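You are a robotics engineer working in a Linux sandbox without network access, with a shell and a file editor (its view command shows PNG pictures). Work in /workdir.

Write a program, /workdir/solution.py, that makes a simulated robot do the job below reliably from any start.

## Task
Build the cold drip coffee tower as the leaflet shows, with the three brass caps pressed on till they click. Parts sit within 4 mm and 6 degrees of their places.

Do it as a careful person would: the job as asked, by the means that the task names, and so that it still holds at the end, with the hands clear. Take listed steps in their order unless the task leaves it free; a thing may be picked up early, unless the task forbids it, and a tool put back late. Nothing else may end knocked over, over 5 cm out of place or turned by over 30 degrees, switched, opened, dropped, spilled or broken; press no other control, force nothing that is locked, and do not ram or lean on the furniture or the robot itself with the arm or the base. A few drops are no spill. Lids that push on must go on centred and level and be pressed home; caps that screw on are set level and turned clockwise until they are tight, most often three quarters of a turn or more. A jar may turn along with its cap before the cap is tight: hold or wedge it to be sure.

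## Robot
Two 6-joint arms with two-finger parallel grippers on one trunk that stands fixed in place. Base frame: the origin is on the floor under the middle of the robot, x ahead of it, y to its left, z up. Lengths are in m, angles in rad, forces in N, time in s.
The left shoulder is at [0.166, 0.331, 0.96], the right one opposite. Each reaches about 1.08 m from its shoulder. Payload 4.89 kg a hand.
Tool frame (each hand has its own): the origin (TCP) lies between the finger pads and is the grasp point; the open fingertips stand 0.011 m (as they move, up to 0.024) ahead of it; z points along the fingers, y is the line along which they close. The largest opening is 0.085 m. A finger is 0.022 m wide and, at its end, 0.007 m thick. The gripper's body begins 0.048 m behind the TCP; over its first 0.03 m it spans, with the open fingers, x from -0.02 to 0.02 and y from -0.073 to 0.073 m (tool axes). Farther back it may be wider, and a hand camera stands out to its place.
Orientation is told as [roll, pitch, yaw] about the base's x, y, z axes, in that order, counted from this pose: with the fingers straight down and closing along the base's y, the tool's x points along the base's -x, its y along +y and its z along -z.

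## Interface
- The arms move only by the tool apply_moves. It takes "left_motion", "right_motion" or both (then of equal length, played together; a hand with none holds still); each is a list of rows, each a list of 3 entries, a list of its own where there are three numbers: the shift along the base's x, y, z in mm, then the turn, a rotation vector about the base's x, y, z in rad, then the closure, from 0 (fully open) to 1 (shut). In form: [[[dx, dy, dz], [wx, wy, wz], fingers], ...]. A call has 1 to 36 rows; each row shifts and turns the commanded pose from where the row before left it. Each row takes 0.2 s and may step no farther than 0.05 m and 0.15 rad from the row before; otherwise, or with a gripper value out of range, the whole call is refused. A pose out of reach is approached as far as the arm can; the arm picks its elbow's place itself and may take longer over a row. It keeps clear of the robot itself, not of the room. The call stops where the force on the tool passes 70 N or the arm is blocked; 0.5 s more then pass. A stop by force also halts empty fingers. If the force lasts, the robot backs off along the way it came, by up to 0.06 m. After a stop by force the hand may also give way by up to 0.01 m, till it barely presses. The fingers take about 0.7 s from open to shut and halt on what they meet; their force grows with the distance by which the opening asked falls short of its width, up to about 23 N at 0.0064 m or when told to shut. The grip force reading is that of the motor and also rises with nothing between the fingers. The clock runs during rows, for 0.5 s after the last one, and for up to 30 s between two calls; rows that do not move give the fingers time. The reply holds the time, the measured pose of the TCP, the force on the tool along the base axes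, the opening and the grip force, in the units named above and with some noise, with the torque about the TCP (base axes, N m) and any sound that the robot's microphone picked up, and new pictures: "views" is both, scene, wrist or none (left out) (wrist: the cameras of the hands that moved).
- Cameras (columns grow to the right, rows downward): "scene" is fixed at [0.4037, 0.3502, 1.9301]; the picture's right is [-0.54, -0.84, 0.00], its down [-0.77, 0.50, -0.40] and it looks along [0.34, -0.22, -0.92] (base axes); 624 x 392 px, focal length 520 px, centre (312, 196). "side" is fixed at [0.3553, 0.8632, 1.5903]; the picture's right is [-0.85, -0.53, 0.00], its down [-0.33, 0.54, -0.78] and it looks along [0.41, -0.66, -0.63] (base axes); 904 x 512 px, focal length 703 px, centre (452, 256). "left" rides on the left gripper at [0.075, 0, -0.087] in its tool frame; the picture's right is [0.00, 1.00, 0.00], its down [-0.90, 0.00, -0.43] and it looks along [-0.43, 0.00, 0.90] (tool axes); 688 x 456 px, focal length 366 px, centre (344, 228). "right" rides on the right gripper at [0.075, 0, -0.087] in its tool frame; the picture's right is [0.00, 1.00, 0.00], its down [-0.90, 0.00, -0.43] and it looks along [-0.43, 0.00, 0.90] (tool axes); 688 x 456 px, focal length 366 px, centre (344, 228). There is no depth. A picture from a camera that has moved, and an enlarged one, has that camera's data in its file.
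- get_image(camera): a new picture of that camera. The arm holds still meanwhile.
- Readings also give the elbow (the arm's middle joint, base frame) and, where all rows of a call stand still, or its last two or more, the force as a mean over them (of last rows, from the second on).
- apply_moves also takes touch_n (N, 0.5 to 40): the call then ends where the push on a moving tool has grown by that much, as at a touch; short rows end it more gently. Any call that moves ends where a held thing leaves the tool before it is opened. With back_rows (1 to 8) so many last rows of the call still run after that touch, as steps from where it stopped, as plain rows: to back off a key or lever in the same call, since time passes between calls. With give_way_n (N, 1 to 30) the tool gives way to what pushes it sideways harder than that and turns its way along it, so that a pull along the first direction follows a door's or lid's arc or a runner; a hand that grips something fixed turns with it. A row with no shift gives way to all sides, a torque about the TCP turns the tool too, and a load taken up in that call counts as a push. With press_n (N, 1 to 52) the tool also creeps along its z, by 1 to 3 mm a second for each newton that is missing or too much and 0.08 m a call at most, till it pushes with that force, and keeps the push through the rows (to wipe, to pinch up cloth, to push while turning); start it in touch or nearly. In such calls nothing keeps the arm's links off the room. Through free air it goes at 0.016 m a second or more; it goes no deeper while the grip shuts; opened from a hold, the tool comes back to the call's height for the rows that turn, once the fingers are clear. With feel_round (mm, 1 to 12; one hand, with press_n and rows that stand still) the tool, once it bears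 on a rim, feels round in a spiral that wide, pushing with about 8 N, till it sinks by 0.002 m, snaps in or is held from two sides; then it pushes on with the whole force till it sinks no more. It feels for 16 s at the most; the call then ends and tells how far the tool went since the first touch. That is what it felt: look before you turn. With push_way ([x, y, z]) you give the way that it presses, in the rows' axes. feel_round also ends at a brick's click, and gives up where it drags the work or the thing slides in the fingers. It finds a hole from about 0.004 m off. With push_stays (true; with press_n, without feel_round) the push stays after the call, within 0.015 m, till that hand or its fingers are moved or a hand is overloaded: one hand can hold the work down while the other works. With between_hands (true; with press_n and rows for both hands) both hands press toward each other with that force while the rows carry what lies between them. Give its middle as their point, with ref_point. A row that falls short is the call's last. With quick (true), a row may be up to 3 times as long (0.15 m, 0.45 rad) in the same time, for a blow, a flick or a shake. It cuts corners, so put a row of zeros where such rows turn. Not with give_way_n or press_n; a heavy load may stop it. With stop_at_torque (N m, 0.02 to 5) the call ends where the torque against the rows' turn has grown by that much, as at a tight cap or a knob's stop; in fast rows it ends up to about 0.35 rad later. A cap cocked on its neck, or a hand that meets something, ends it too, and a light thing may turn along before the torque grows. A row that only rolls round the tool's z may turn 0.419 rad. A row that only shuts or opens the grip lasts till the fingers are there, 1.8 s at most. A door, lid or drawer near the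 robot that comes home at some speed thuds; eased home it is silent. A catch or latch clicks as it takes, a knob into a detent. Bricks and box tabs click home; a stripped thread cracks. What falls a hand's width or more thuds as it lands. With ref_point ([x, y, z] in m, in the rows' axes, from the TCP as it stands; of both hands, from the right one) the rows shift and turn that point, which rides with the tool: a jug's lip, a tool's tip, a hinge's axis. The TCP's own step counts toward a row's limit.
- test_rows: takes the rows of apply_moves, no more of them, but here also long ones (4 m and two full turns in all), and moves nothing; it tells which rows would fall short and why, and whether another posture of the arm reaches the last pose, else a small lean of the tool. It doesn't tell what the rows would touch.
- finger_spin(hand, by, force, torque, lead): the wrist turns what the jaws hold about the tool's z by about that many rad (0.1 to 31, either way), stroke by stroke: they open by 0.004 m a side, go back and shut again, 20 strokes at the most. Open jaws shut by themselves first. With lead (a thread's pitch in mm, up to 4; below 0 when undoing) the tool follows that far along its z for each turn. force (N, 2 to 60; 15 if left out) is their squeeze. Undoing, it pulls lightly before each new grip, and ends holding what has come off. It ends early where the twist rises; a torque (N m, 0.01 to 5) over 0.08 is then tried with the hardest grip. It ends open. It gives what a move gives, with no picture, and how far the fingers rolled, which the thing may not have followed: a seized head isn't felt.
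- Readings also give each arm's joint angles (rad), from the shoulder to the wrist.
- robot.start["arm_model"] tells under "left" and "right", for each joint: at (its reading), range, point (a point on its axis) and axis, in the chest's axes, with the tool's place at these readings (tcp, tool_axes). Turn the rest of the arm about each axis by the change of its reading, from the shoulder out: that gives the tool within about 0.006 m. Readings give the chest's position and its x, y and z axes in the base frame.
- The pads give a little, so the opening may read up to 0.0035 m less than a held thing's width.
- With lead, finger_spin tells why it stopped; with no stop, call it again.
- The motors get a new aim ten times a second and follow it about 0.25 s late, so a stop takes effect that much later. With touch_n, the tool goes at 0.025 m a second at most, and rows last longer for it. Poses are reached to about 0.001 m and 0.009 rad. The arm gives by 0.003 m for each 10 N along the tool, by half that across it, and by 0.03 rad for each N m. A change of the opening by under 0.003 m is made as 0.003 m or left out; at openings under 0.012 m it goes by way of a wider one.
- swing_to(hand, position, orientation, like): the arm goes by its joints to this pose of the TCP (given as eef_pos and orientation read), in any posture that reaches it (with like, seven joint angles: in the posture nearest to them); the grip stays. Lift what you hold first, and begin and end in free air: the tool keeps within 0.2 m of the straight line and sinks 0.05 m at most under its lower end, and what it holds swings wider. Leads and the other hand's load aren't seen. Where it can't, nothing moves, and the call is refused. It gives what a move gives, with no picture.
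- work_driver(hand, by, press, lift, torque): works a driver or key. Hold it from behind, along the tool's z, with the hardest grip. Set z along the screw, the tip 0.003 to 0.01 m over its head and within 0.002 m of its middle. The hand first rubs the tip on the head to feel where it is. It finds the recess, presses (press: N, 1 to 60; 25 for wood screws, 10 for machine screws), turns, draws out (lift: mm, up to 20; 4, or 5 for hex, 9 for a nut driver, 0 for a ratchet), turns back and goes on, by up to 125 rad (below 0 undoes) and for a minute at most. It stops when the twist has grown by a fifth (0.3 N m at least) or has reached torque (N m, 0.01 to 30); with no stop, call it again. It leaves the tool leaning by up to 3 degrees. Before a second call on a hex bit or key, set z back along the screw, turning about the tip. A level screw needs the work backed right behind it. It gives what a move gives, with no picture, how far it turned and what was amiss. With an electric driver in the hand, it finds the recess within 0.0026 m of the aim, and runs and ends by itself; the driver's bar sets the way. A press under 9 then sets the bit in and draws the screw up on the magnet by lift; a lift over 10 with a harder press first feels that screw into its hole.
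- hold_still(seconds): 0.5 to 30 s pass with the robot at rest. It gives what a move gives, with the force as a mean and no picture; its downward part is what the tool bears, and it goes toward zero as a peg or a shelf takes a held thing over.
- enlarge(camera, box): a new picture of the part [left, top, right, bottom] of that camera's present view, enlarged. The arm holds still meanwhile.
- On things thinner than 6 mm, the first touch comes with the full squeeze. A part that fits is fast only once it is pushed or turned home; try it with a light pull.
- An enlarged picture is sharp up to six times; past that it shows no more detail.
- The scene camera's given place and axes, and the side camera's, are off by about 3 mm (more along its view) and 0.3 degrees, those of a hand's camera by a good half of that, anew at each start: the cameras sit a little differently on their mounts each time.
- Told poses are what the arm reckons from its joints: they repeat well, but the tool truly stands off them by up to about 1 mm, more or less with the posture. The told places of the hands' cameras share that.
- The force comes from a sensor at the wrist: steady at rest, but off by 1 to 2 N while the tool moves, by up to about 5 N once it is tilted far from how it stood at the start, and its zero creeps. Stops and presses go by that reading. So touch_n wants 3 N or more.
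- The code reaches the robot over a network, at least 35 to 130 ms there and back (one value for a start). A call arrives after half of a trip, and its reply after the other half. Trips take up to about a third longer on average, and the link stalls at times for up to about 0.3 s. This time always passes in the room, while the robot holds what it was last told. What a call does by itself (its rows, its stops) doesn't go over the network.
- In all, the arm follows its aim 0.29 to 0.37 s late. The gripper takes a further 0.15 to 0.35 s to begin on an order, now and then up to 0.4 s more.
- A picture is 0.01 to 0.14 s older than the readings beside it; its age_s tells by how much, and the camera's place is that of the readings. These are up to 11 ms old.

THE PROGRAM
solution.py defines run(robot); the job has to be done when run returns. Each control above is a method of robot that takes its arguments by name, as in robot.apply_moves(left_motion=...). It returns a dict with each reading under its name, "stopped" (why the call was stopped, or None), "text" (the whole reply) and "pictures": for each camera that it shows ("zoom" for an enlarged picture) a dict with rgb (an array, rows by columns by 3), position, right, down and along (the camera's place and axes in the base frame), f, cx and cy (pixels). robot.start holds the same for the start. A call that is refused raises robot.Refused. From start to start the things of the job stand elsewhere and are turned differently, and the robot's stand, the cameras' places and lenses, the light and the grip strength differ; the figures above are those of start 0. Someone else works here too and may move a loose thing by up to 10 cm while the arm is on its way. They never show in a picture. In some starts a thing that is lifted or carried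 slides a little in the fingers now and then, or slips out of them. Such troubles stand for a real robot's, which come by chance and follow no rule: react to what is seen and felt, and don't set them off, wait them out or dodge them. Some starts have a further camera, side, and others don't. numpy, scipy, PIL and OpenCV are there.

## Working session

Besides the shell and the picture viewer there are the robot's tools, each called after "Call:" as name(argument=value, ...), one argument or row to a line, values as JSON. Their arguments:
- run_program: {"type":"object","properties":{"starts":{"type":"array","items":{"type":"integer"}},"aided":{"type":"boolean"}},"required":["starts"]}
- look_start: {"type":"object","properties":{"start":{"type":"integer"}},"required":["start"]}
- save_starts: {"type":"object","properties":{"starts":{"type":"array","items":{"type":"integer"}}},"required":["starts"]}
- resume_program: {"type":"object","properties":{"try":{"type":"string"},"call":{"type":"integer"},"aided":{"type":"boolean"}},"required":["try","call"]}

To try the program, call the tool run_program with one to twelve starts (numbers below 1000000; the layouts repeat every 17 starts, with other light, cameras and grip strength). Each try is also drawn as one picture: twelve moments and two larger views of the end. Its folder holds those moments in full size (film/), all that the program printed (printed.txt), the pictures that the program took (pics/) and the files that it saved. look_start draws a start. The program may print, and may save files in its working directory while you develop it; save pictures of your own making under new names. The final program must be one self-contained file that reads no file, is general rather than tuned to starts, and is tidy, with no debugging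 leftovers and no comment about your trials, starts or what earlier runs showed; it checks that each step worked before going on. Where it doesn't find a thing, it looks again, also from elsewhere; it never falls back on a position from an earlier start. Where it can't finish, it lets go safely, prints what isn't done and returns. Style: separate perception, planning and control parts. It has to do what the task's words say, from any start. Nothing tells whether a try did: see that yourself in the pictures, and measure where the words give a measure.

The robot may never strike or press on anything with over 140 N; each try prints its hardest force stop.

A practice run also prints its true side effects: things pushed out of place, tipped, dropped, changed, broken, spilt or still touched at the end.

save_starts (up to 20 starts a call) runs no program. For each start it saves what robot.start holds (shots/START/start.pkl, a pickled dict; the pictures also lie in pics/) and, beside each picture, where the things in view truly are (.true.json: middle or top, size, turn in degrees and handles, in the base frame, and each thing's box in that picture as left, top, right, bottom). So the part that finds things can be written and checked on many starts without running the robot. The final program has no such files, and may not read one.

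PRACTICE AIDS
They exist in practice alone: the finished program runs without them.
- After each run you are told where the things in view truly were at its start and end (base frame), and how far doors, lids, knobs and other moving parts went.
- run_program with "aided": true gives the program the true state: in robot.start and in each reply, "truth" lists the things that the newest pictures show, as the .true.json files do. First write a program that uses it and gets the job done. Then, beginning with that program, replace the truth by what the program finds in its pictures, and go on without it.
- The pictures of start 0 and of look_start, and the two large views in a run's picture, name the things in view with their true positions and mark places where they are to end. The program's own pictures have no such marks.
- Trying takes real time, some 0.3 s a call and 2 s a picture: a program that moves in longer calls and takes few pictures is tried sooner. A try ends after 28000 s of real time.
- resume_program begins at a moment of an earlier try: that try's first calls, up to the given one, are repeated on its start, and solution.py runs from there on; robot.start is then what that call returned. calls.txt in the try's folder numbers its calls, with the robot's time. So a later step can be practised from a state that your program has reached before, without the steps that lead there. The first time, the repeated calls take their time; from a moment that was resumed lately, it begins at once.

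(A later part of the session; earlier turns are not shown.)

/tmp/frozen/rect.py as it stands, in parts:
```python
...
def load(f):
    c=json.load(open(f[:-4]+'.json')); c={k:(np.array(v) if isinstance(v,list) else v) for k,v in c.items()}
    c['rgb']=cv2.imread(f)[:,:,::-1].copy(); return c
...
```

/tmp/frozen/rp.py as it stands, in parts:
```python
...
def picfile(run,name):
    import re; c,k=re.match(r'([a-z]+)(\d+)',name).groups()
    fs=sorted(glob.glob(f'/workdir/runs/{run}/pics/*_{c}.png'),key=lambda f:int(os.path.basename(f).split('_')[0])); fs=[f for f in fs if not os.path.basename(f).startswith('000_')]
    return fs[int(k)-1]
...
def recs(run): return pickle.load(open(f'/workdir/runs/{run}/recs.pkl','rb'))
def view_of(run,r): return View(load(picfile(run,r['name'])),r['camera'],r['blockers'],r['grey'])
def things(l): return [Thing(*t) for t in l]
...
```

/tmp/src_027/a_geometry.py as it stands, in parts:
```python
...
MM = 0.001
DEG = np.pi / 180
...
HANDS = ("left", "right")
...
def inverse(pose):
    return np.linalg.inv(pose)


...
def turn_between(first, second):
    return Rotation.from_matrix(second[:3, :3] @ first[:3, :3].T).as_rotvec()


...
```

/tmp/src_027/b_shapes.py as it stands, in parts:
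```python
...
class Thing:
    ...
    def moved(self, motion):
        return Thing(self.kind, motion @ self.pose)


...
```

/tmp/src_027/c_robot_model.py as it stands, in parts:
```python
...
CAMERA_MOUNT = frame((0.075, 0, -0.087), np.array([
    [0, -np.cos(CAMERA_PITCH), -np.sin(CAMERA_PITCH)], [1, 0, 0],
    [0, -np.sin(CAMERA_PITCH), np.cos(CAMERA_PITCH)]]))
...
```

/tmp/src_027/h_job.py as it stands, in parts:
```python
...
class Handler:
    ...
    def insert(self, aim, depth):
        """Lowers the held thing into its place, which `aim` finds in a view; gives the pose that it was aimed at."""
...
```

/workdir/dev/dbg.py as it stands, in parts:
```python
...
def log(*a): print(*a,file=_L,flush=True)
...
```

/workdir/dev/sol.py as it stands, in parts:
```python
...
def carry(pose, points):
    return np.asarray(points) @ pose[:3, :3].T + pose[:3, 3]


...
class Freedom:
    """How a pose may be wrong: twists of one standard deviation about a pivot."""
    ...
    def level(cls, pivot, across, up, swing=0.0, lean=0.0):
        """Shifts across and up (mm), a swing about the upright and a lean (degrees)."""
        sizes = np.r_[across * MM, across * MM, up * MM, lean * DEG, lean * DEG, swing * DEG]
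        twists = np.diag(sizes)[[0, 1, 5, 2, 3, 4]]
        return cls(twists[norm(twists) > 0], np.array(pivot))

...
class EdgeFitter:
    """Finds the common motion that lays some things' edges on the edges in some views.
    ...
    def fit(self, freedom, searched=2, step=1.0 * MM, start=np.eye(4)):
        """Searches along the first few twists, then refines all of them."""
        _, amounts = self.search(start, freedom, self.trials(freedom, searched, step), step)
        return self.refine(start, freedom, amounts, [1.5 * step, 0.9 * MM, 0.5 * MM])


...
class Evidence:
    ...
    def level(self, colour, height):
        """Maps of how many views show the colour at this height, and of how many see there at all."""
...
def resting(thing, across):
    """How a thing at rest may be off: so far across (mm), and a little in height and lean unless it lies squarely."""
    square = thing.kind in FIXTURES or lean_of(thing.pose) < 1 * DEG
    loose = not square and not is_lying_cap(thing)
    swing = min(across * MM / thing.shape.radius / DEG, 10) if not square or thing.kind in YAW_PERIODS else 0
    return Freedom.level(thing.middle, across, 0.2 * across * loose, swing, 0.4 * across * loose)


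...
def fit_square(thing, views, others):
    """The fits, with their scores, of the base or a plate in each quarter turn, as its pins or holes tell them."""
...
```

```bash
cd /workdir && cat /tmp/p1.py; echo ------; cat runs/027_start43/log.txt | cut -c1-200 | sed -n 1,140p
```

```text
import sys; sys.path.insert(0,'/workdir/dev')
from rp import *
run='027_start43'; R=recs(run); tiles=[]
for n in ('left52','left54','left55','left64'):
    r=[x for x in R if x['name']==n][0]; v=view_of(run,r); th=things(r['parts'])[0]
    print(n,r['tag'],yaw_of(th.pose)/DEG,yaw_of(th.moved(r['motion']).pose)/DEG,th.moved(r['motion']).position)
    im=v.rgb.copy()
    for view,p,d,w in EdgeFitter([th],[v],things(r['others'])).edges(r['motion']):
        for q in v.project(carry(r['motion'],p))[0]: cv2.circle(im,tuple(map(int,q)),1,(0,255,0),-1)
    tiles.append(im[::-1,::-1])
cv2.imwrite('/tmp/v.png',np.vstack([np.hstack(tiles[:2]),np.hstack(tiles[2:])])[...,::-1])
------
STEP carafe #16 t=24 real=127 cpu=24
  plan carafe [669.   37.4 781. ] l22/h86/1.7
      pre c0.65 left6 carafe 1 d [-1.8  0.1  0. ] w0.0 sup 0.67 n 0 lean 0.0 
      grasp left7 carafe 1 d [-0.2  0.5  0. ] w0.0 sup 0.35 n 285 lean 0.0 
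    shut #24 54.1 39.5
      fit_illusion left7 carafe 1 d [ 2.4 -0.8 -2.3] w0.0 sup 0.46 n 286 lean 0.0 
      hand left8 carafe 1 d [-0.2  0.2 -0.5] w0.2 sup 0.55 n 275 lean 0.2 
      hand left9 carafe 1 d [-0.4  0.2 -0.6] w0.3 sup 0.55 n 276 lean 0.2 
      fit_bearers left9 base 1 d [-0.3 -1.1  0. ] w0.0 sup 0.46 n 248 lean 0.0 
      fit_bearers left9 base 1 d [-0.  -0.1  0. ] w0.0 sup 0.47 n 248 lean 0.0 
    #30 t=79 {'touch_n': 5} | stopped in row 14 (left hand): touch {} F [-0.7, 0.6, 1.1] z 845.6
    lowered to -0.7 lateral [ 0.4 -0.1]
      verify left10 carafe 1 d [ 0. -0.  0.] w0.0 sup 0.56 n 275 lean 0.0 
  look [889.4  37.4 809. ] 95 ('right6', array([ 806.6,  -11.3, 1073.5])) {}
      verify right6 base 1 d [ 0.8 -0.9  0. ] w0.1 sup 0.78 n 301 lean 0.0 
      verify right6 carafe 1 d [ 2.6 -0.3  0. ] w0.0 sup 0.65 n 280 lean 0.0 
STEP funnel #36 t=96 real=233 cpu=25
  plan funnel [ 949.1 -349.9  808. ] r22/h49/3.0
      pre c0.95 right7 funnel 1 d [0.6 0.6 0. ] w0.0 sup 0.69 n 0 lean 0.0 
      grasp right8 funnel 1 d [ 0. -0.  0.] w0.0 sup 0.45 n 203 lean 0.0 
    shut #43 56.0 39.8
      fit_illusion right8 funnel 1 d [-0.3  0.2  0.3] w0.0 sup 0.45 n 203 lean 0.0 
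      hand right9 funnel 1 d [0.2 0.  0. ] w0.1 sup 0.49 n 198 lean 0.3 
      hand right10 funnel 1 d [ 0.3 -0.   0. ] w0.2 sup 0.54 n 198 lean 0.4 
      fit_bearers right10 carafe 1 d [ 0.8 -0.6  0. ] w0.0 sup 0.66 n 252 lean 0.0 
      fit_bearers right10 carafe 1 d [ 0. -0.  0.] w0.0 sup 0.66 n 252 lean 0.0 
    #49 t=133 {'touch_n': 5} | stopped in row 24 (right hand): touch {} F [-0.4, 1.2, 1.2] z 866.8
    lowered to 0.5 lateral [ 0.1 -0.1]
      verify right11 funnel 1 d [ 0.3 -0.2  0. ] w0.0 sup 0.74 n 208 lean 0.0 
STEP long post 0 #52 t=138 real=328 cpu=33
  plan long post [772.9 489.8 831. ] l38/h101/1.8
      pre c0.90 left11 long post 1 d [0.8 1.2 0. ] w0.0 sup 0.58 n 0 lean 0.0 
      grasp left12 long post 1 d [-0.3  0.   0. ] w0.0 sup 0.66 n 129 lean 0.0 
    shut #60 22.7 40.2
      fit_illusion left12 long post 1 d [-0.3  0.1  0.1] w0.0 sup 0.67 n 129 lean 0.0 
      hand left13 long post 1 d [ 0.1  0.2 -0.1] w0.1 sup 0.79 n 105 lean 0.1 
      hand left14 long post 1 d [-0.3  0.1 -0.2] w0.2 sup 0.79 n 104 lean 0.2 
      fit_bearers left14 funnel 3 d [-1.1  1.1  0. ] w0.0 sup 0.35 n 443 lean 0.0 
      fit_bearers left14 base 1 d [-0.2 -0.1  0. ] w0.0 sup 0.44 n 154 lean 0.0 
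    #66 t=189 {'touch_n': 5} | stopped in row 20 (left hand): touch {} F [0.2, 0.6, 1.5] z 861.0
    lowered to -0.5 lateral [-0.4 -0.2]
      verify left15 long post 1 d [-0.1 -1.3  0. ] w0.0 sup 0.67 n 202 lean 0.0 
STEP long post 2 #69 t=194 real=449 cpu=45
  plan long post [832.7 489.6 831. ] l30/h132/1.9
      pre c0.75 left16 long post 1 d [ 0.3 -0.2  0. ] w0.0 sup 0.79 n 0 lean 0.0 
      grasp left17 long post 1 d [0.2 0.2 0. ] w0.0 sup 0.59 n 203 lean 0.0 
    shut #75 22.7 39.6
      fit_illusion left17 long post 1 d [ 3.9  1.1 -3.3] w0.0 sup 0.77 n 188 lean 0.0 
      hand left18 long post 1 d [-0.8 -0.4 -0.6] w0.3 sup 0.80 n 165 lean 0.3 
      hand left19 long post 1 d [-0.9  0.2 -0.6] w0.3 sup 0.81 n 165 lean 0.1 
      fit_bearers left19 long post 4 d [-1.3 -0.7  0. ] w0.1 sup 0.50 n 214 lean 0.0 
      fit_bearers left19 base 1 d [-0.   0.4  0. ] w0.0 sup 0.53 n 54 lean 0.0 
    #83 t=239 {'touch_n': 5} | stopped in row 20 (left hand): touch {} F [0.2, 1.6, 1.8] z 892.7
    lowered to -0.8 lateral [-0.2  0.2]
      verify left20 long post 1 d [-0.3  0.1  0. ] w0.0 sup 0.68 n 201 lean 0.0 
STEP long post 1 #86 t=244 real=568 cpu=56
  plan long post [892.9 490.  831. ] l38/h101/1.8
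      pre c0.72 left21 long post 1 d [0.5 0.9 0. ] w0.0 sup 0.66 n 0 lean 0.0 
      grasp left22 long post 1 d [0.1 0.2 0. ] w0.0 sup 0.69 n 129 lean 0.0 
    shut #92 22.7 39.6
      fit_illusion left22 long post 1 d [ 0.1 -0.  -0. ] w0.0 sup 0.68 n 129 lean 0.0 
      hand left23 long post 1 d [-0.   0.3 -0.1] w0.2 sup 0.85 n 103 lean 0.1 
      hand left24 long post 1 d [-0.4  0.2 -0.1] w0.3 sup 0.85 n 103 lean 0.2 
      fit_bearers left24 long post 5 d [-1.2 -0.4  0. ] w0.0 sup 0.48 n 449 lean 0.0 
      fit_bearers left24 base 1 d [-0.4  0.   0. ] w0.0 sup 0.54 n 166 lean 0.0 
    #99 t=289 {'touch_n': 5} | stopped in row 20 (left hand): touch {} F [0.5, 1.9, 1.2] z 860.6
    lowered to -0.5 lateral [ 0.2 -0.2]
      verify left25 long post 1 d [-0.1 -0.5  0. ] w0.0 sup 0.66 n 203 lean 0.0 
STEP lower plate #102 t=294 real=679 cpu=68
  plan plate [748.2 270.9 771. ] l0/h12/1.9
  look [879.9  40.7 892.8] 20 ('left26', array([ 798.5,   41.4, 1116.4])) {}
      verify left26 long post 1 d [ 1.2 -0.4  0. ] w0.0 sup 0.81 n 187 lean 0.0 
      verify left26 long post 1 d [0.2 0.5 0. ] w0.0 sup 0.86 n 203 lean 0.0 
      verify left26 long post 1 d [-0.8 -0.7  0. ] w0.0 sup 0.80 n 206 lean 0.0 
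      verify left26 funnel 1 d [-1.5  0.1  0. ] w0.0 sup 0.80 n 239 lean 0.0 
      verify left26 carafe 1 d [-0.7 -0.5  0. ] w0.0 sup 0.69 n 102 lean 0.0 
      pre c0.80 left27 plate 1 d [ 0.8 -1.1 -0. ] w0.0 sup 0.77 n 0 lean 0.0 
      grasp left28 plate 1 d [ 1.6 -0.3  0. ] w0.2 sup 0.41 n 68 lean 0.0 
    shut #111 61.1 39.3
      fit_illusion left28 plate 1 d [ 0.2  0.3 -0.4] w0.0 sup 0.45 n 68 lean 0.0 
      hand left29 plate 1 d [ 0.6  0.1 -2.4] w0.5 sup 0.95 n 55 lean 0.8 
      hand left30 plate 1 d [ 0.3 -0.4 -2.4] w0.3 sup 0.94 n 55 lean 0.7 
      fit_bearers left30 long post 4 d [ 2.4 -0.4  0. ] w0.0 sup 0.57 n 44 lean 0.0 
      fit_bearers left30 long post 1 d [0. 0. 0.] w0.0 sup 0.00 n 0 lean 0.0 
      fit_bearers left30 long post 1 d [-1.1 -0.4  0. ] w0.0 sup 0.72 n 53 lean 0.0 
      fit_bearers left30 long post 1 d [0. 0. 0.] w0.0 sup 0.00 n 0 lean 0.0 
    #117 t=333 {'touch_n': 5} | stopped in row 24 (left hand): touch {} F [-0.2, 0.4, -1.4] z 906.8
    lowered to -2.3 lateral [-0.4  0.6]
      verify left31 plate 1 d [0.7 0.1 0. ] w0.2 sup 0.42 n 162 lean 0.0 
  look [884.4  28.7 907. ] 45 ('right12', array([ 802. ,  -19.6, 1169.1])) {}
      verify right12 plate 1 d [0.2 0.7 0. ] w0.0 sup 0.95 n 189 lean 0.0 
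STEP chamber #124 t=350 real=789 cpu=72
  plan chamber [1095.6 -429.7  780. ] r38/h80/2.4
      pre c0.58 right13 chamber 1 d [2.1 0.7 0. ] w0.0 sup 0.73 n 0 lean 0.0 
      grasp right14 chamber 1 d [0.1 0.3 0. ] w0.0 sup 0.75 n 240 lean 0.0 
    shut #131 53.1 39.8
      fit_illusion right14 chamber 1 d [ 0.7  0.2 -0.4] w0.0 sup 0.74 n 240 lean 0.0 
      hand right15 chamber 1 d [-0.5  0.1 -0.1] w0.3 sup 0.77 n 231 lean 0.3 
      hand right16 chamber 1 d [-0.4  0.  -0.1] w0.3 sup 0.78 n 231 lean 0.7 
      fit_bearers right16 plate 6 d [ 1.  -0.2  0. ] w0.1 sup 0.55 n 248 lean 0.0 
      fit_bearers right16 plate 1 d [-0.2 -0.   0. ] w0.0 sup 0.84 n 113 lean 0.0 
    #137 t=386 {'touch_n': 5} | stopped in row 28 (right hand): touch {} F [-0.6, 1.5, 2.3] z 941.9
    lowered to 0.2 lateral [0.3 0.2]
      verify right17 chamber 1 d [ 0.3 -0.3  0. ] w0.0 sup 0.76 n 204 lean 0.0 
STEP sieve #140 t=391 real=869 cpu=74
  plan sieve [ 808.3 -389.6  771. ] r22/h72/3.4
      pre c0.91 right18 sieve 1 d [0.8 0.6 0. ] w0.0 sup 0.85 n 0 lean 0.0 
      grasp right19 sieve 1 d [0.1 0.  0. ] w0.0 sup 0.78 n 195 lean 0.0 
    shut #147 56.0 40.0
      fit_illusion right19 sieve 1 d [ 0.5 -0.1 -0.5] w0.0 sup 0.77 n 195 lean 0.0 
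      hand right20 sieve 1 d [-0.1  0.1 -0.2] w0.2 sup 0.84 n 184 lean 0.3 
      hand right21 sieve 1 d [-0.3  0.  -0.2] w0.3 sup 0.78 n 184 lean 0.2 
      fit_bearers right21 chamber 6 d [ 0.3 -0.1  0. ] w0.0 sup 0.50 n 448 lean 0.0 
      fit_bearers right21 chamber 1 d [-0.1  0.2  0. ] w0.0 sup 0.67 n 198 lean 0.0 
    #153 t=427 {'touch_n': 5} | stopped in row 28 (right hand): touch {} F [-0.2, 1.3, 1.5] z 964.7
    lowered to 0.4 lateral [0.  0.1]
      verify right22 sieve 1 d [0.2 0.  0. ] w0.0 sup 0.92 n 163 lean 0.0 
STEP spreader #156 t=432 real=940 cpu=76
  plan spreader [ 746.5 -162.3  752.5] l22/h39/2.5
      pre c0.76 left32 spreader 1 d [-2.   1.5  0. ] w0.0 sup 0.83 n 0 lean 0.0 
      grasp left33 spreader 1 d [-0.6  0.   0. ] w0.0 sup 0.62 n 101 lean 0.0 
    shut #164 15.699999999999998 39.6
      fit_illusion left33 spreader 1 d [ 2.3 -1.3 -2. ] w0.0 sup 0.86 n 105 lean 0.0 
      hand left34 spreader 1 d [-0.   0.  -0.9] w0.1 sup 0.78 n 88 lean 0.1 
      hand left35 spreader 1 d [-0.3 -0.  -0.8] w0.2 sup 0.65 n 88 lean 0.3 
      fit_bearers left35 sieve 5 d [-0.9  0.2  0. ] w0.0 sup 0.60 n 337 lean 0.0 
      fit_bearers left35 sieve 1 d [-0.4  0.   0. ] w0.0 sup 0.72 n 139 lean 0.0 
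    #170 t=472 {'touch_n': 5} | stopped in row 16 (left hand): touch {} F [-0.5, 0.5, 1.4] z 987.1
    lowered to -0.2 lateral [-0.6 -0.1]
      verify left36 spreader 1 d [0.2 0.3 0. ] w0.0 sup 0.79 n 122 lean 0.0 
STEP short post 0 #173 t=477 real=1017 cpu=79
  plan short post [773.2 430.1 816. ] l45/h76/1.7
      pre c0.89 left37 short post 1 d [-0.9 -0.7  0. ] w0.0 sup 0.66 n 0 lean 0.0 
      grasp left38 short post 1 d [-0.1 -0.3  0. ] w0.0 sup 0.64 n 145 lean 0.0 
    shut #180 22.7 39.8
      fit_illusion left38 short post 1 d [ 0.1  0.  -0. ] w0.0 sup 0.64 n 146 lean 0.0 
      hand left39 short post 1 d [-0.1 -0.4 -0.2] w0.3 sup 0.59 n 117 lean 0.2 
      hand left40 short post 1 d [-0.4 -0.1 -0.2] w0.3 sup 0.61 n 117 lean 0.3 
      fit_bearers left40 spreader 7 d [-0.6  1.3  0. ] w0.1 sup 0.42 n 285 lean 0.0 
      fit_bearers left40 long post 1 d [ 0.2 -0.3  0. ] w0.0 sup 0.47 n 38 lean 0.0 
```

```bash
cd /workdir && cat > /tmp/m1.py <<'E'
import sys; sys.path.insert(0,'/workdir/dev')
from rp import *
import re
for run in sorted(os.path.basename(d) for d in glob.glob('/workdir/runs/027_*')+glob.glob('/workdir/runs/023_*')):
    f=sorted(glob.glob(f'/workdir/runs/{run}/state*.pkl'))[0]; s=pickle.load(open(f,'rb'))
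    L=open(f'/workdir/runs/{run}/log.txt').read()
    out=[]
    for h in HANDS:
        d=inverse(CAMERA_MOUNT)@s['mounts'][h]
        dz=[float(m.split()[-1]) for m in re.findall(r'hand %s\d+ plate 1 d \[([^\]]*)\]'%h,L)]
        il=[float(m.split()[-1]) for m in re.findall(r'fit_illusion %s\d+ [a-z ]+ 1 d \[([^\]]*)\]'%h,L)]
        out.append('%s cam %s rot %s plate dz %s ill med %.1f'%(h[0],np.round(d[:3,3]/MM,1),np.round(turn_between(np.eye(4),d)/DEG,2),np.round(np.median(dz),1) if dz else '-',np.median(il) if il else 0))
    p=load(picfile(run,'left2'))
    print(run,' | '.join(out),'f %.1f'%p['f'],p['rgb'].shape)
E
python /tmp/m1.py
```

```text
023_start17 l cam [-1.  -0.2 -0.3] rot [-0.01 -0.   -0.05] plate dz -0.4 ill med -0.5 | r cam [-0.6  0.2 -2.7] rot [-0.    0.01  0.08] plate dz - ill med -0.2 f 365.5 (456, 688, 3)
023_start18 l cam [ 1.  -1.1  0.1] rot [-0.01  0.01 -0.03] plate dz -0.5 ill med -0.1 | r cam [-0.1  1.1 -1.2] rot [0.   0.04 0.11] plate dz - ill med -0.7 f 365.5 (456, 688, 3)
023_start19 l cam [ 0.1 -1.3 -0.5] rot [0.02 0.01 0.06] plate dz -0.6 ill med -0.1 | r cam [-1.8  0.  -0.5] rot [-0.01 -0.01 -0.01] plate dz - ill med -0.2 f 365.5 (456, 688, 3)
023_start20 l cam [-0.4  0.2  2.8] rot [-0.02  0.02  0.05] plate dz -0.3 ill med -0.2 | r cam [-0.9 -0.6  2.7] rot [ 0.01 -0.05 -0.09] plate dz - ill med -0.4 f 365.5 (456, 688, 3)
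023_start21 l cam [ 0.8 -0.4  2.3] rot [ 0.02  0.03 -0.01] plate dz -0.8 ill med 0.0 | r cam [-1.2  0.8 -2.6] rot [-0.   -0.04  0.01] plate dz - ill med -0.7 f 365.5 (456, 688, 3)
023_start22 l cam [0.3 0.3 2.2] rot [0.04 0.05 0.07] plate dz -0.2 ill med 0.0 | r cam [ 0.4 -0.9  0.4] rot [0.03 0.04 0.09] plate dz - ill med -0.2 f 365.5 (456, 688, 3)
023_start23 l cam [-1.   2.   2.1] rot [-0.02 -0.02 -0.01] plate dz -0.2 ill med -0.2 | r cam [-0.2 -0.1 -1.8] rot [-0.02 -0.    0.03] plate dz - ill med -0.4 f 365.5 (456, 688, 3)
023_start24 l cam [ 0.5  0.1 -2.6] rot [ 0.01 -0.   -0.02] plate dz -0.2 ill med 0.0 | r cam [-0.3 -1.  -1.4] rot [ 0.01  0.04 -0.01] plate dz -0.3 ill med -0.2 f 365.5 (456, 688, 3)
023_start25 l cam [-0.3 -1.1  1.5] rot [ 0.01  0.   -0.03] plate dz -0.4 ill med 0.0 | r cam [-1.4 -0.6  0.2] rot [ 0.01 -0.06 -0.02] plate dz - ill med -0.4 f 365.5 (456, 688, 3)
023_start26 l cam [ 2.2  0.  -2.5] rot [0.   0.09 0.04] plate dz -0.4 ill med -0.3 | r cam [ 2.2 -0.6  0.5] rot [0.02 0.08 0.09] plate dz - ill med -0.2 f 365.5 (456, 688, 3)
023_start27 l cam [-1.1 -2.  -1.3] rot [ 0.03  0.02 -0.  ] plate dz -0.4 ill med -0.2 | r cam [ 0.4 -1.5 -0.2] rot [ 0.04 -0.    0.  ] plate dz - ill med -0.2 f 365.5 (456, 688, 3)
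023_start28 l cam [ 0.8 -0.5  1.5] rot [ 0.01  0.   -0.03] plate dz -0.8 ill med -0.2 | r cam [ 1.1 -0.   1.8] rot [-0.    0.04  0.04] plate dz - ill med 0.3 f 365.5 (456, 688, 3)
027_start37 l cam [-0.5  0.8 -1.9] rot [-0.01 -0.03 -0.03] plate dz -0.5 ill med -0.3 | r cam [ 1.  -0.4 -0.5] rot [-0.02 -0.   -0.01] plate dz - ill med -0.9 f 365.5 (456, 688, 3)
027_start38 l cam [-1.2 -0.7 -1.1] rot [-0.   -0.02  0.  ] plate dz 0.0 ill med 0.0 | r cam [-1.2  0.1 -0.8] rot [ 0.   -0.01  0.08] plate dz - ill med -0.4 f 365.5 (456, 688, 3)
027_start39 l cam [0.1 0.5 1.6] rot [-0.03  0.03  0.  ] plate dz -0.8 ill med -0.2 | r cam [-0.9 -0.8 -1.4] rot [0.01 0.01 0.11] plate dz - ill med -0.2 f 365.5 (456, 688, 3)
027_start40 l cam [-0.2 -0.7 -1.6] rot [ 0.03 -0.04 -0.03] plate dz -0.9 ill med -0.3 | r cam [ 0.7  1.5 -0.7] rot [-0.01  0.02  0.03] plate dz - ill med -0.6 f 365.5 (456, 688, 3)
027_start41 l cam [ 0.6  0.2 -0.7] rot [ 0.02 -0.01 -0.02] plate dz 0.4 ill med 0.0 | r cam [ 0.4 -1.   1. ] rot [0.03 0.02 0.  ] plate dz -0.4 ill med -0.1 f 365.5 (456, 688, 3)
027_start42 l cam [-0.9  0.2 -0.5] rot [0.01 0.04 0.07] plate dz -0.1 ill med 0.0 | r cam [1.6 0.4 0.5] rot [ 0.    0.01 -0.02] plate dz - ill med -0.4 f 365.5 (456, 688, 3)
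027_start43 l cam [ 0.3 -0.2  2.2] rot [ 0.   -0.02 -0.03] plate dz -2.5 ill med -0.3 | r cam [ 0.   0.7 -1.6] rot [-0.01  0.   -0.02] plate dz - ill med -0.5 f 365.5 (456, 688, 3)
027_start44 l cam [0.  0.3 2.3] rot [0.02 0.04 0.05] plate dz -0.5 ill med -0.2 | r cam [-0.5  0.3 -2. ] rot [-0.01 -0.05 -0.04] plate dz - ill med -0.1 f 365.5 (456, 688, 3)
027_start45 l cam [-0.6 -1.2  0.4] rot [ 0.03 -0.01 -0.04] plate dz - ill med -0.4 | r cam [-1.1  1.2  2.9] rot [ 0.   -0.05 -0.01] plate dz - ill med 0.2 f 365.5 (456, 688, 3)
027_start46 l cam [-0.2 -0.2 -1.3] rot [-0.01  0.    0.02] plate dz -0.4 ill med -0.3 | r cam [-0.6 -1.2 -2.5] rot [0.02 0.02 0.15] plate dz - ill med -1.1 f 365.5 (456, 688, 3)
027_start47 l cam [ 1.1  0.5 -0.8] rot [0.02 0.03 0.05] plate dz 0.0 ill med 0.0 | r cam [-0.5  1.2  2.8] rot [-0.02  0.02  0.1 ] plate dz - ill med -0.3 f 365.5 (456, 688, 3)
027_start48 l cam [-0.5  0.8 -0.4] rot [ 0.   -0.02 -0.09] plate dz -0.6 ill med -0.3 | r cam [0.1 1.3 2.4] rot [0.02 0.07 0.19] plate dz - ill med -1.1 f 365.5 (456, 688, 3)
```

```bash
cd /workdir && cat runs/027_start43/log.txt | cut -c1-170 | sed -n 165,290p
```

```text
      fit_bearers left50 short post 9 d [-0.2 -0.6  0. ] w0.0 sup 0.44 n 694 lean 0.0 
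      fit_bearers left50 long post 1 d [-0.3  0.5  0. ] w0.0 sup 0.65 n 39 lean 0.0 
    #217 t=592 {'touch_n': 5} | stopped in row 21 (left hand): touch {} F [-0.7, 1.0, 1.1] z 982.7
    lowered to -3.2 lateral [0.  0.3]
      verify left51 short post 1 d [-0.7  0.3  0. ] w0.0 sup 0.66 n 201 lean 0.0 
STEP upper plate #220 t=597 real=1270 cpu=92
  plan plate [956.6 270.8 771. ] l0/h12/2.1+l8/h12/3.1
      pre c0.84 left52 plate 1 d [-0.4 -0.3  0. ] w93.4 sup 0.33 n 0 lean 0.0 
STEP upper plate #223 t=605 real=1281 cpu=93
  plan plate [956.2 270.5 771. ] l8/h12/3.1
  look [879.7  39.3 997.5] 24 ('left53', array([ 839.3,  109.9, 1220.7])) {}
      verify left53 short post 1 d [0.1 0.6 0. ] w0.0 sup 0.75 n 192 lean 0.0 
      verify left53 short post 1 d [1.7 1.1 0. ] w0.0 sup 0.78 n 202 lean 0.0 
      verify left53 short post 1 d [ 1.7 -0.7  0. ] w0.0 sup 0.92 n 196 lean 0.0 
      verify left53 spreader 1 d [ 2.1 -0.1  0. ] w0.0 sup 0.85 n 125 lean 0.0 
      verify left53 sieve 1 d [ 0.7 -0.1  0. ] w0.0 sup 0.68 n 99 lean 0.0 
      verify left53 chamber 1 d [-0.1  0.   0. ] w0.0 sup 0.91 n 108 lean 0.0 
      pre c0.89 left54 plate 1 d [-0.2  0.4 -0. ] w0.7 sup 0.35 n 0 lean 0.0 
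      grasp left55 plate 1 d [-0.5 -0.4  0. ] w0.0 sup 0.19 n 78 lean 0.0 
    shut #231 63.2 38.9
      fit_illusion left55 plate 1 d [ 2.2 -1.3 -2. ] w0.0 sup 0.18 n 79 lean 0.0 
      hand left56 plate 1 d [-1.1  0.1 -2.1] w0.5 sup 0.53 n 73 lean 0.6 
      hand left57 plate 1 d [-1.3 -0.2 -2. ] w0.7 sup 0.51 n 75 lean 1.0 
      fit_bearers left57 short post 4 d [-0.  -0.2  0. ] w0.0 sup 0.03 n 18 lean 0.0 
      fit_bearers left57 short post 1 d [0. 0. 0.] w0.0 sup 0.00 n 0 lean 0.0 
      fit_bearers left57 short post 1 d [ 0. -0.  0.] w0.0 sup 0.08 n 19 lean 0.0 
      fit_bearers left57 short post 1 d [0. 0. 0.] w0.0 sup 0.00 n 0 lean 0.0 
    #237 t=641 {'touch_n': 5} | stopped in row 10 (left hand): touch {} F [0.7, -0.3, -0.9] z 1051.3
    lowered to 25.8 lateral [-1.2  0. ]
      hand left58 plate 1 d [-1.2 -0.2 -2.2] w1.2 sup 0.53 n 74 lean 0.9 
      fit_bearers left58 short post 4 d [0.2 0.2 0. ] w0.0 sup 0.08 n 24 lean 0.0 
      fit_bearers left58 short post 1 d [0. 0. 0.] w0.0 sup 0.00 n 0 lean 0.0 
      fit_bearers left58 short post 1 d [0.1 0.1 0. ] w0.0 sup 0.05 n 22 lean 0.0 
      fit_bearers left58 short post 1 d [0. 0. 0.] w0.0 sup 0.00 n 0 lean 0.0 
    #241 t=648 {'touch_n': 5} | stopped in row 10 (left hand): touch {} F [0.3, 0.9, -0.5] z 1051.8
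    lowered to 26.2 lateral [-1.2 -0. ]
      hand left59 plate 1 d [-0.9  0.  -2.1] w0.8 sup 0.43 n 74 lean 0.7 
      fit_bearers left59 short post 4 d [ 0.4 -0.2  0. ] w0.0 sup 0.05 n 19 lean 0.0 
      fit_bearers left59 short post 1 d [0. 0. 0.] w0.0 sup 0.00 n 0 lean 0.0 
      fit_bearers left59 short post 1 d [0.  0.1 0. ] w0.0 sup 0.08 n 19 lean 0.0 
      fit_bearers left59 short post 1 d [0. 0. 0.] w0.0 sup 0.00 n 0 lean 0.0 
    #245 t=654 {'touch_n': 5} | stopped in row 10 (left hand): touch {} F [0.0, 0.2, -1.1] z 1052.0
    lowered to 26.7 lateral [-0.1  0.6]
      hand left60 plate 1 d [-1.3 -0.1 -2.6] w1.1 sup 0.51 n 74 lean 0.6 
      fit_bearers left60 short post 4 d [0.2 0.4 0. ] w0.0 sup 0.03 n 16 lean 0.0 
      fit_bearers left60 short post 1 d [0. 0. 0.] w0.0 sup 0.00 n 0 lean 0.0 
      fit_bearers left60 short post 1 d [-0.   0.1  0. ] w0.0 sup 0.05 n 15 lean 0.0 
      fit_bearers left60 short post 1 d [0. 0. 0.] w0.0 sup 0.00 n 0 lean 0.0 
    #249 t=661 {'touch_n': 5} | stopped in row 10 (left hand): touch {} F [1.0, -0.3, -1.4] z 1052.2
    lowered to 26.5 lateral [-1.2  0.5]
      hand left61 plate 1 d [-1.3 -0.1 -2.6] w1.3 sup 0.49 n 74 lean 0.3 
      fit_bearers left61 short post 4 d [0.3 0.2 0. ] w0.0 sup 0.13 n 43 lean 0.0 
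      fit_bearers left61 short post 1 d [0. 0. 0.] w0.0 sup 0.00 n 0 lean 0.0 
      fit_bearers left61 short post 1 d [ 0.1 -0.   0. ] w0.0 sup 0.12 n 41 lean 0.0 
      fit_bearers left61 short post 1 d [0. 0. 0.] w0.0 sup 0.00 n 0 lean 0.0 
  !! #251 the tower isn't where it was
      hand left62 plate 1 d [-1.1  0.3 -2.6] w1.0 sup 0.49 n 73 lean 1.3 
    #256 t=679 {'touch_n': 5} | stopped in row 11 (left hand): touch {} F [0.1, 0.8, -1.6] z 777.5
    lowered to -1.6 lateral [-0.1  0. ]
      verify left63 plate 1 d [-1.  -0.4  0. ] w0.5 sup 0.38 n 195 lean 0.0 
  look [956.6 269.2 777. ] 45 ('left64', array([ 862.1,  270.4, 1035.3])) {}
      verify left64 plate 1 d [-1.2 -0.9  0. ] w0.5 sup 0.43 n 195 lean 0.0 
  look [879.4  29.5 762.3] 104 ('right23', array([641.2,  28.5, 929.2])) {}
      verify right23 base 1 d [ 0.2 -0.6  0. ] w0.1 sup 0.76 n 146 lean 0.0 
  look [919.1 121.1 981.5] 30 ('left65', array([ 852.8,  236.3, 1151.4])) {}
      verify left65 short post 1 d [0.5 2.  0. ] w0.0 sup 0.75 n 205 lean 0.0 
  look [791.8  62.3 981.5] 30 ('left66', array([ 827.8,  126.1, 1184.9])) {}
      verify left66 short post 1 d [0.  0.3 0. ] w0.0 sup 0.73 n 195 lean 0.0 
  look [915.2 -32.8 981.5] 30 ('right24', array([ 915. , -167.8, 1154.5])) {}
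      verify right24 short post 1 d [ 2.  -1.6  0. ] w0.0 sup 0.87 n 205 lean 0.0 
STEP upper plate #273 t=730 real=1526 cpu=100
  plan plate [955.4 269.9 771. ] l8/h12/3.1
  look [881.2  39.6 997.5] 24 ('left67', array([ 839.8,  110.2, 1221.3])) {}
      verify left67 short post 1 d [-0.2 -0.4  0. ] w0.0 sup 0.73 n 192 lean 0.0 
      verify left67 short post 1 d [-1.9  1.4  0. ] w0.0 sup 0.80 n 201 lean 0.0 
      verify left67 short post 1 d [-0.6 -1.8  0. ] w0.0 sup 0.90 n 196 lean 0.0 
      verify left67 spreader 1 d [-0.1  0.1  0. ] w0.0 sup 0.83 n 125 lean 0.0 
      verify left67 sieve 1 d [-0.   0.2  0. ] w0.0 sup 0.64 n 101 lean 0.0 
      verify left67 chamber 1 d [-0.1  0.   0. ] w0.0 sup 0.91 n 107 lean 0.0 
      pre c0.86 left68 plate 1 d [-1.4  0.1  0. ] w0.1 sup 0.32 n 0 lean 0.0 
      grasp left69 plate 1 d [-0.3  0.3  0. ] w0.1 sup 0.18 n 78 lean 0.0 
    shut #282 63.2 38.9
      fit_illusion left69 plate 1 d [ 2.  -1.4 -1.9] w0.0 sup 0.26 n 80 lean 0.0 
      hand left70 plate 1 d [-1.   0.1 -2.3] w0.4 sup 0.46 n 73 lean 0.5 
      hand left71 plate 1 d [-1.4 -0.2 -2.1] w0.7 sup 0.46 n 73 lean 0.9 
      fit_bearers left71 short post 4 d [-0.1  0.7  0. ] w0.0 sup 0.09 n 25 lean 0.0 
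      fit_bearers left71 short post 1 d [0. 0. 0.] w0.0 sup 0.00 n 0 lean 0.0 
      fit_bearers left71 short post 1 d [-0.   0.1  0. ] w0.0 sup 0.07 n 21 lean 0.0 
      fit_bearers left71 short post 1 d [0. 0. 0.] w0.0 sup 0.00 n 0 lean 0.0 
    #289 t=774 {'touch_n': 5} | stopped in row 11 (left hand): touch {} F [-0.2, -0.2, -1.1] z 1051.0
    lowered to 25.3 lateral [-1.  -0.1]
      hand left72 plate 1 d [-1.1 -0.1 -2.4] w1.2 sup 0.45 n 73 lean 0.9 
      fit_bearers left72 short post 4 d [0.2 0.4 0. ] w0.0 sup 0.13 n 27 lean 0.0 
      fit_bearers left72 short post 1 d [0. 0. 0.] w0.0 sup 0.00 n 0 lean 0.0 
      fit_bearers left72 short post 1 d [0.1 0.2 0. ] w0.0 sup 0.12 n 24 lean 0.0 
      fit_bearers left72 short post 1 d [0. 0. 0.] w0.0 sup 0.00 n 0 lean 0.0 
    #293 t=780 {'touch_n': 5} | stopped in row 10 (left hand): touch {} F [0.2, 0.2, -0.8] z 1051.3
    lowered to 25.5 lateral [-1.2  0.4]
      hand left73 plate 1 d [-0.8  0.1 -1.7] w0.3 sup 0.35 n 75 lean 1.1 
      fit_bearers left73 short post 4 d [-0.5 -0.4  0. ] w0.0 sup 0.11 n 16 lean 0.0 
      fit_bearers left73 short post 1 d [0. 0. 0.] w0.0 sup 0.00 n 0 lean 0.0 
      fit_bearers left73 short post 1 d [-0.1  0.   0. ] w0.0 sup 0.05 n 16 lean 0.0 
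      fit_bearers left73 short post 1 d [0. 0. 0.] w0.0 sup 0.00 n 0 lean 0.0 
    #297 t=787 {'touch_n': 5} | stopped in row 10 (left hand): touch {} F [0.5, -0.1, -1.5] z 1052.2
    lowered to 26.8 lateral [-0.6 -0.2]
      hand left74 plate 1 d [-1.5 -0.1 -3. ] w1.1 sup 0.43 n 74 lean 0.8 
      fit_bearers left74 short post 4 d [0.6 0.  0. ] w0.0 sup 0.09 n 16 lean 0.0 
      fit_bearers left74 short post 1 d [0. 0. 0.] w0.0 sup 0.00 n 0 lean 0.0 
      fit_bearers left74 short post 1 d [ 0. -0.  0.] w0.0 sup 0.06 n 16 lean 0.0 
      fit_bearers left74 short post 1 d [0. 0. 0.] w0.0 sup 0.00 n 0 lean 0.0 
    #301 t=793 {'touch_n': 5} | stopped in row 10 (left hand): touch {} F [1.0, -0.4, -1.4] z 1052.9
    lowered to 26.7 lateral [-0.8  0.5]
      hand left75 plate 1 d [-1.4 -0.1 -3.1] w1.2 sup 0.44 n 72 lean 0.1 
      fit_bearers left75 short post 4 d [ 0.5 -0.8  0. ] w0.0 sup 0.10 n 37 lean 0.0 
      fit_bearers left75 short post 1 d [0. 0. 0.] w0.0 sup 0.00 n 0 lean 0.0 
      fit_bearers left75 short post 1 d [ 0. -0.  0.] w0.0 sup 0.09 n 44 lean 0.0 
      fit_bearers left75 short post 1 d [0. 0. 0.] w0.0 sup 0.00 n 0 lean 0.0 
    #305 t=800 {'touch_n': 5} | stopped in row 11 (left hand): touch {} F [0.3, 0.6, -0.3] z 1052.8
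    lowered to 26.6 lateral [-0.8 -0.1]
      hand left76 plate 1 d [-1.4 -0.1 -3.1] w1.2 sup 0.46 n 72 lean 0.1 
      fit_bearers left76 short post 4 d [-0.3 -0.   0. ] w0.0 sup 0.07 n 18 lean 0.0 
      fit_bearers left76 short post 1 d [0. 0. 0.] w0.0 sup 0.00 n 0 lean 0.0 
      fit_bearers left76 short post 1 d [-0.1 -0.   0. ] w0.0 sup 0.08 n 17 lean 0.0 
      fit_bearers left76 short post 1 d [0. 0. 0.] w0.0 sup 0.00 n 0 lean 0.0 
    #309 t=807 {'touch_n': 5} | stopped in row 10 (left hand): touch {} F [0.1, 0.2, -0.6] z 1053.0
    lowered to 26.7 lateral [-1.6  0.2]
```

```bash
cd /workdir && cat dev/data.py | head -30; cat > /tmp/p2.py <<'E'
import sys; sys.path.insert(0,'/workdir/dev')
from rp import *
import sol
run='027_start43'; R=recs(run)
def yaw_of(p): return np.arctan2(p[1,0],p[0,0])
for n in ('left27','left28','left31','left52','left54','left55','left64'):
    r=[x for x in R if x['name']==n][0]; v=view_of(run,r); th=things(r['parts'])[0]; ot=things(r['others'])
    print(n,r['tag'],'yaw %.1f'%(yaw_of(th.pose)/DEG))
    for rise in (0.4,1.2,2.5):
        f=EdgeFitter([th],[v],ot,rise=rise*MM).fit(resting(th,1.5))
        print('   rise',rise,'sup %.2f'%f.support,np.round((carry(f.motion,th.middle)-th.middle)/MM,1))
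    for up in (1,2):
        f=EdgeFitter([th],[v],ot).fit(Freedom.level(th.middle,1.5,up,0.7),3)
        print('   up',up,'sup %.2f'%f.support,np.round((carry(f.motion,th.middle)-th.middle)/MM,1))
    if r['tag'].startswith('pre'):
        print('   ',[(round(yaw_of(th.moved(f.motion).pose)/DEG),round(f.support,2),round(s,2)) for f,s in fit_square(th,[v],ot)])
E
python /tmp/p2.py; grep -n "marks" -A6 src/b_shapes.py | head -60
```

```text
import pickle,json,glob
from sol import *
NAMES={'tower base':'base','tower plate':'plate','long post':'long post','short post':'short post','carafe':'carafe','drip funnel':'funnel','coffee chamber':'chamber','filter sieve':'sieve','drip spreader':'spreader','water globe':'globe','globe stopper':'stopper'}
def truth(s):
    out={}
    for f in glob.glob(f'/workdir/shots/{s%17}/pics/*.true.json')+glob.glob(f'/workdir/shots/{s%17+17}/pics/*.true.json'):
        for t in json.load(open(f))['things']:
            if t['name'] in NAMES:
                c=t['centre']; out[(t['name'],tuple(c))]=Thing(NAMES[t['name']],upright((c[0],c[1],t['foot_top_z'][0]),(t['yaw']+0)*DEG))
    return list(out.values())
def told_camera(p): return frame(p['position'],np.c_[p['right'],p['down'],p['along']])
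def tool_of(read,hand,pic):
    R=Rotation.from_matrix(told_camera(pic)[:3,:3]@CAMERA_MOUNT[:3,:3].T).as_matrix()
    return frame(read[hand+'_eef_pos'],R)
def survey(s,calib=True):
    run='007' if s<9 else '010'
    log=pickle.load(open(f'/workdir/runs/{run}_start{s}/log.pkl','rb'))
    views={'left':[],'right':[],'scene':[],'zoom':[],'side':[]}
    mount={h:calibrate_mount([View(e['pic'],CAMERA_MOUNT) for e in log if e['cam']==h][:3]) if calib else CAMERA_MOUNT for h in HANDS}
    for e in log:
        h=e['cam']
        if h in HANDS:
            T=tool_of(e['read'],h,e['pic'])
            v=View(e['pic'],T@mount[h],placed_balls(T[None],hand_balls(0.0852))[0][:-10]); v.tool=T
        else: v=View(e['pic'],told_camera(e['pic']))
        views[h].append(v)
    views['left']=views['left'][1:]; views['right']=views['right'][1:]
    for k in('left','right','scene'):
        g=table_grey(views[k][1:],0.74)
        for v in views[k]: v.grey=g
left27 pre c0.80 yaw -89.9
   rise 0.4 sup 0.81 [ 0.6 -1.1  0. ]
   rise 1.2 sup 0.98 [ 0.9 -0.6  0. ]
   rise 2.5 sup 0.96 [ 1.  -0.5  0. ]
   up 1 sup 0.98 [ 0.9 -0.6 -2. ]
   up 2 sup 0.96 [ 1.  -0.5 -2.7]
    [(-90, np.float64(0.77), np.float64(0.41)), (3, np.float64(0.37), np.float64(0.27)), (90, np.float64(0.58), np.float64(0.1)), (177, np.float64(0.37), np.float64(0.26))]
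left28 grasp yaw -89.9
   rise 0.4 sup 0.40 [ 1.6 -0.3  0. ]
   rise 1.2 sup 0.96 [0.5 0.1 0. ]
   rise 2.5 sup 0.96 [0.5 0.2 0. ]
   up 1 sup 0.97 [ 0.5  0.1 -2.2]
   up 2 sup 0.96 [ 0.5  0.2 -2.7]
left31 verify yaw -154.8
   rise 0.4 sup 0.42 [0.7 0.1 0. ]
   rise 1.2 sup 0.93 [-0.   0.5  0. ]
   rise 2.5 sup 0.92 [0.2 0.4 0. ]
   up 1 sup 0.91 [-0.1  0.5 -2.4]
   up 2 sup 0.94 [ 0.1  0.5 -3.3]
left52 pre c0.84 yaw 90.1
   rise 0.4 sup 0.46 [-1.3  1.9  0. ]
   rise 1.2 sup 0.52 [0.6 0.3 0. ]
   rise 2.5 sup 0.91 [ 1.7 -0.5  0. ]
   up 1 sup 0.50 [ 0.1  0.8 -1.2]
   up 2 sup 0.90 [ 1.6 -0.5 -2.9]
    [(90, np.float64(0.52), np.float64(0.26)), (-176, np.float64(0.33), np.float64(0.27)), (-89, np.float64(0.54), np.float64(0.05)), (-3, np.float64(0.33), np.float64(0.24))]
left54 pre c0.89 yaw -176.5
   rise 0.4 sup 0.33 [0.2 0.3 0. ]
   rise 1.2 sup 0.35 [0.3 0.2 0. ]
   rise 2.5 sup 0.35 [0.4 0.1 0. ]
   up 1 sup 0.34 [ 0.2  0.1 -0.3]
   up 2 sup 0.36 [ 0.3  0.1 -0.6]
    [(-177, np.float64(0.35), np.float64(0.32)), (-87, np.float64(0.31), np.float64(0.04)), (-2, np.float64(0.35), np.float64(0.25)), (90, np.float64(0.54), np.float64(0.24))]
left55 grasp yaw -177.2
   rise 0.4 sup 0.20 [-0.6 -0.4  0. ]
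   rise 1.2 sup 0.21 [ 0.1 -0.5  0. ]
   rise 2.5 sup 0.25 [ 0.6 -0.5  0. ]
   up 1 sup 0.23 [-0.1 -0.8 -0.6]
   up 2 sup 0.26 [ 0.5 -0.8 -1.3]
left64 verify yaw -179.9
   rise 0.4 sup 0.43 [-1.2 -0.9  0. ]
   rise 1.2 sup 0.43 [-0.9 -0.9  0. ]
   rise 2.5 sup 0.42 [-0.3 -1.   0. ]
   up 1 sup 0.41 [-0.9 -0.9 -0.6]
   up 2 sup 0.43 [-0.4 -1.  -1.8]
219:SHAPES["base marks"] = Shape(*SHAPES["base"].solids[2:])
220:SHAPES["plate marks"] = Shape(*[Lathe(None, [(0, 11.8), (6, 12), (0, 12)], (x, y, 0)) for x, y in PINS])
221-
222-# For the things that aren't round: the turn about the upright after which they look much the same.
223-YAW_PERIODS = {"base": np.pi / 2, "plate": np.pi / 2, "glass rack": np.pi, "post rack": np.pi, "stand": np.pi,
224-               "leaflet": 2 * np.pi}
225-
226-
```

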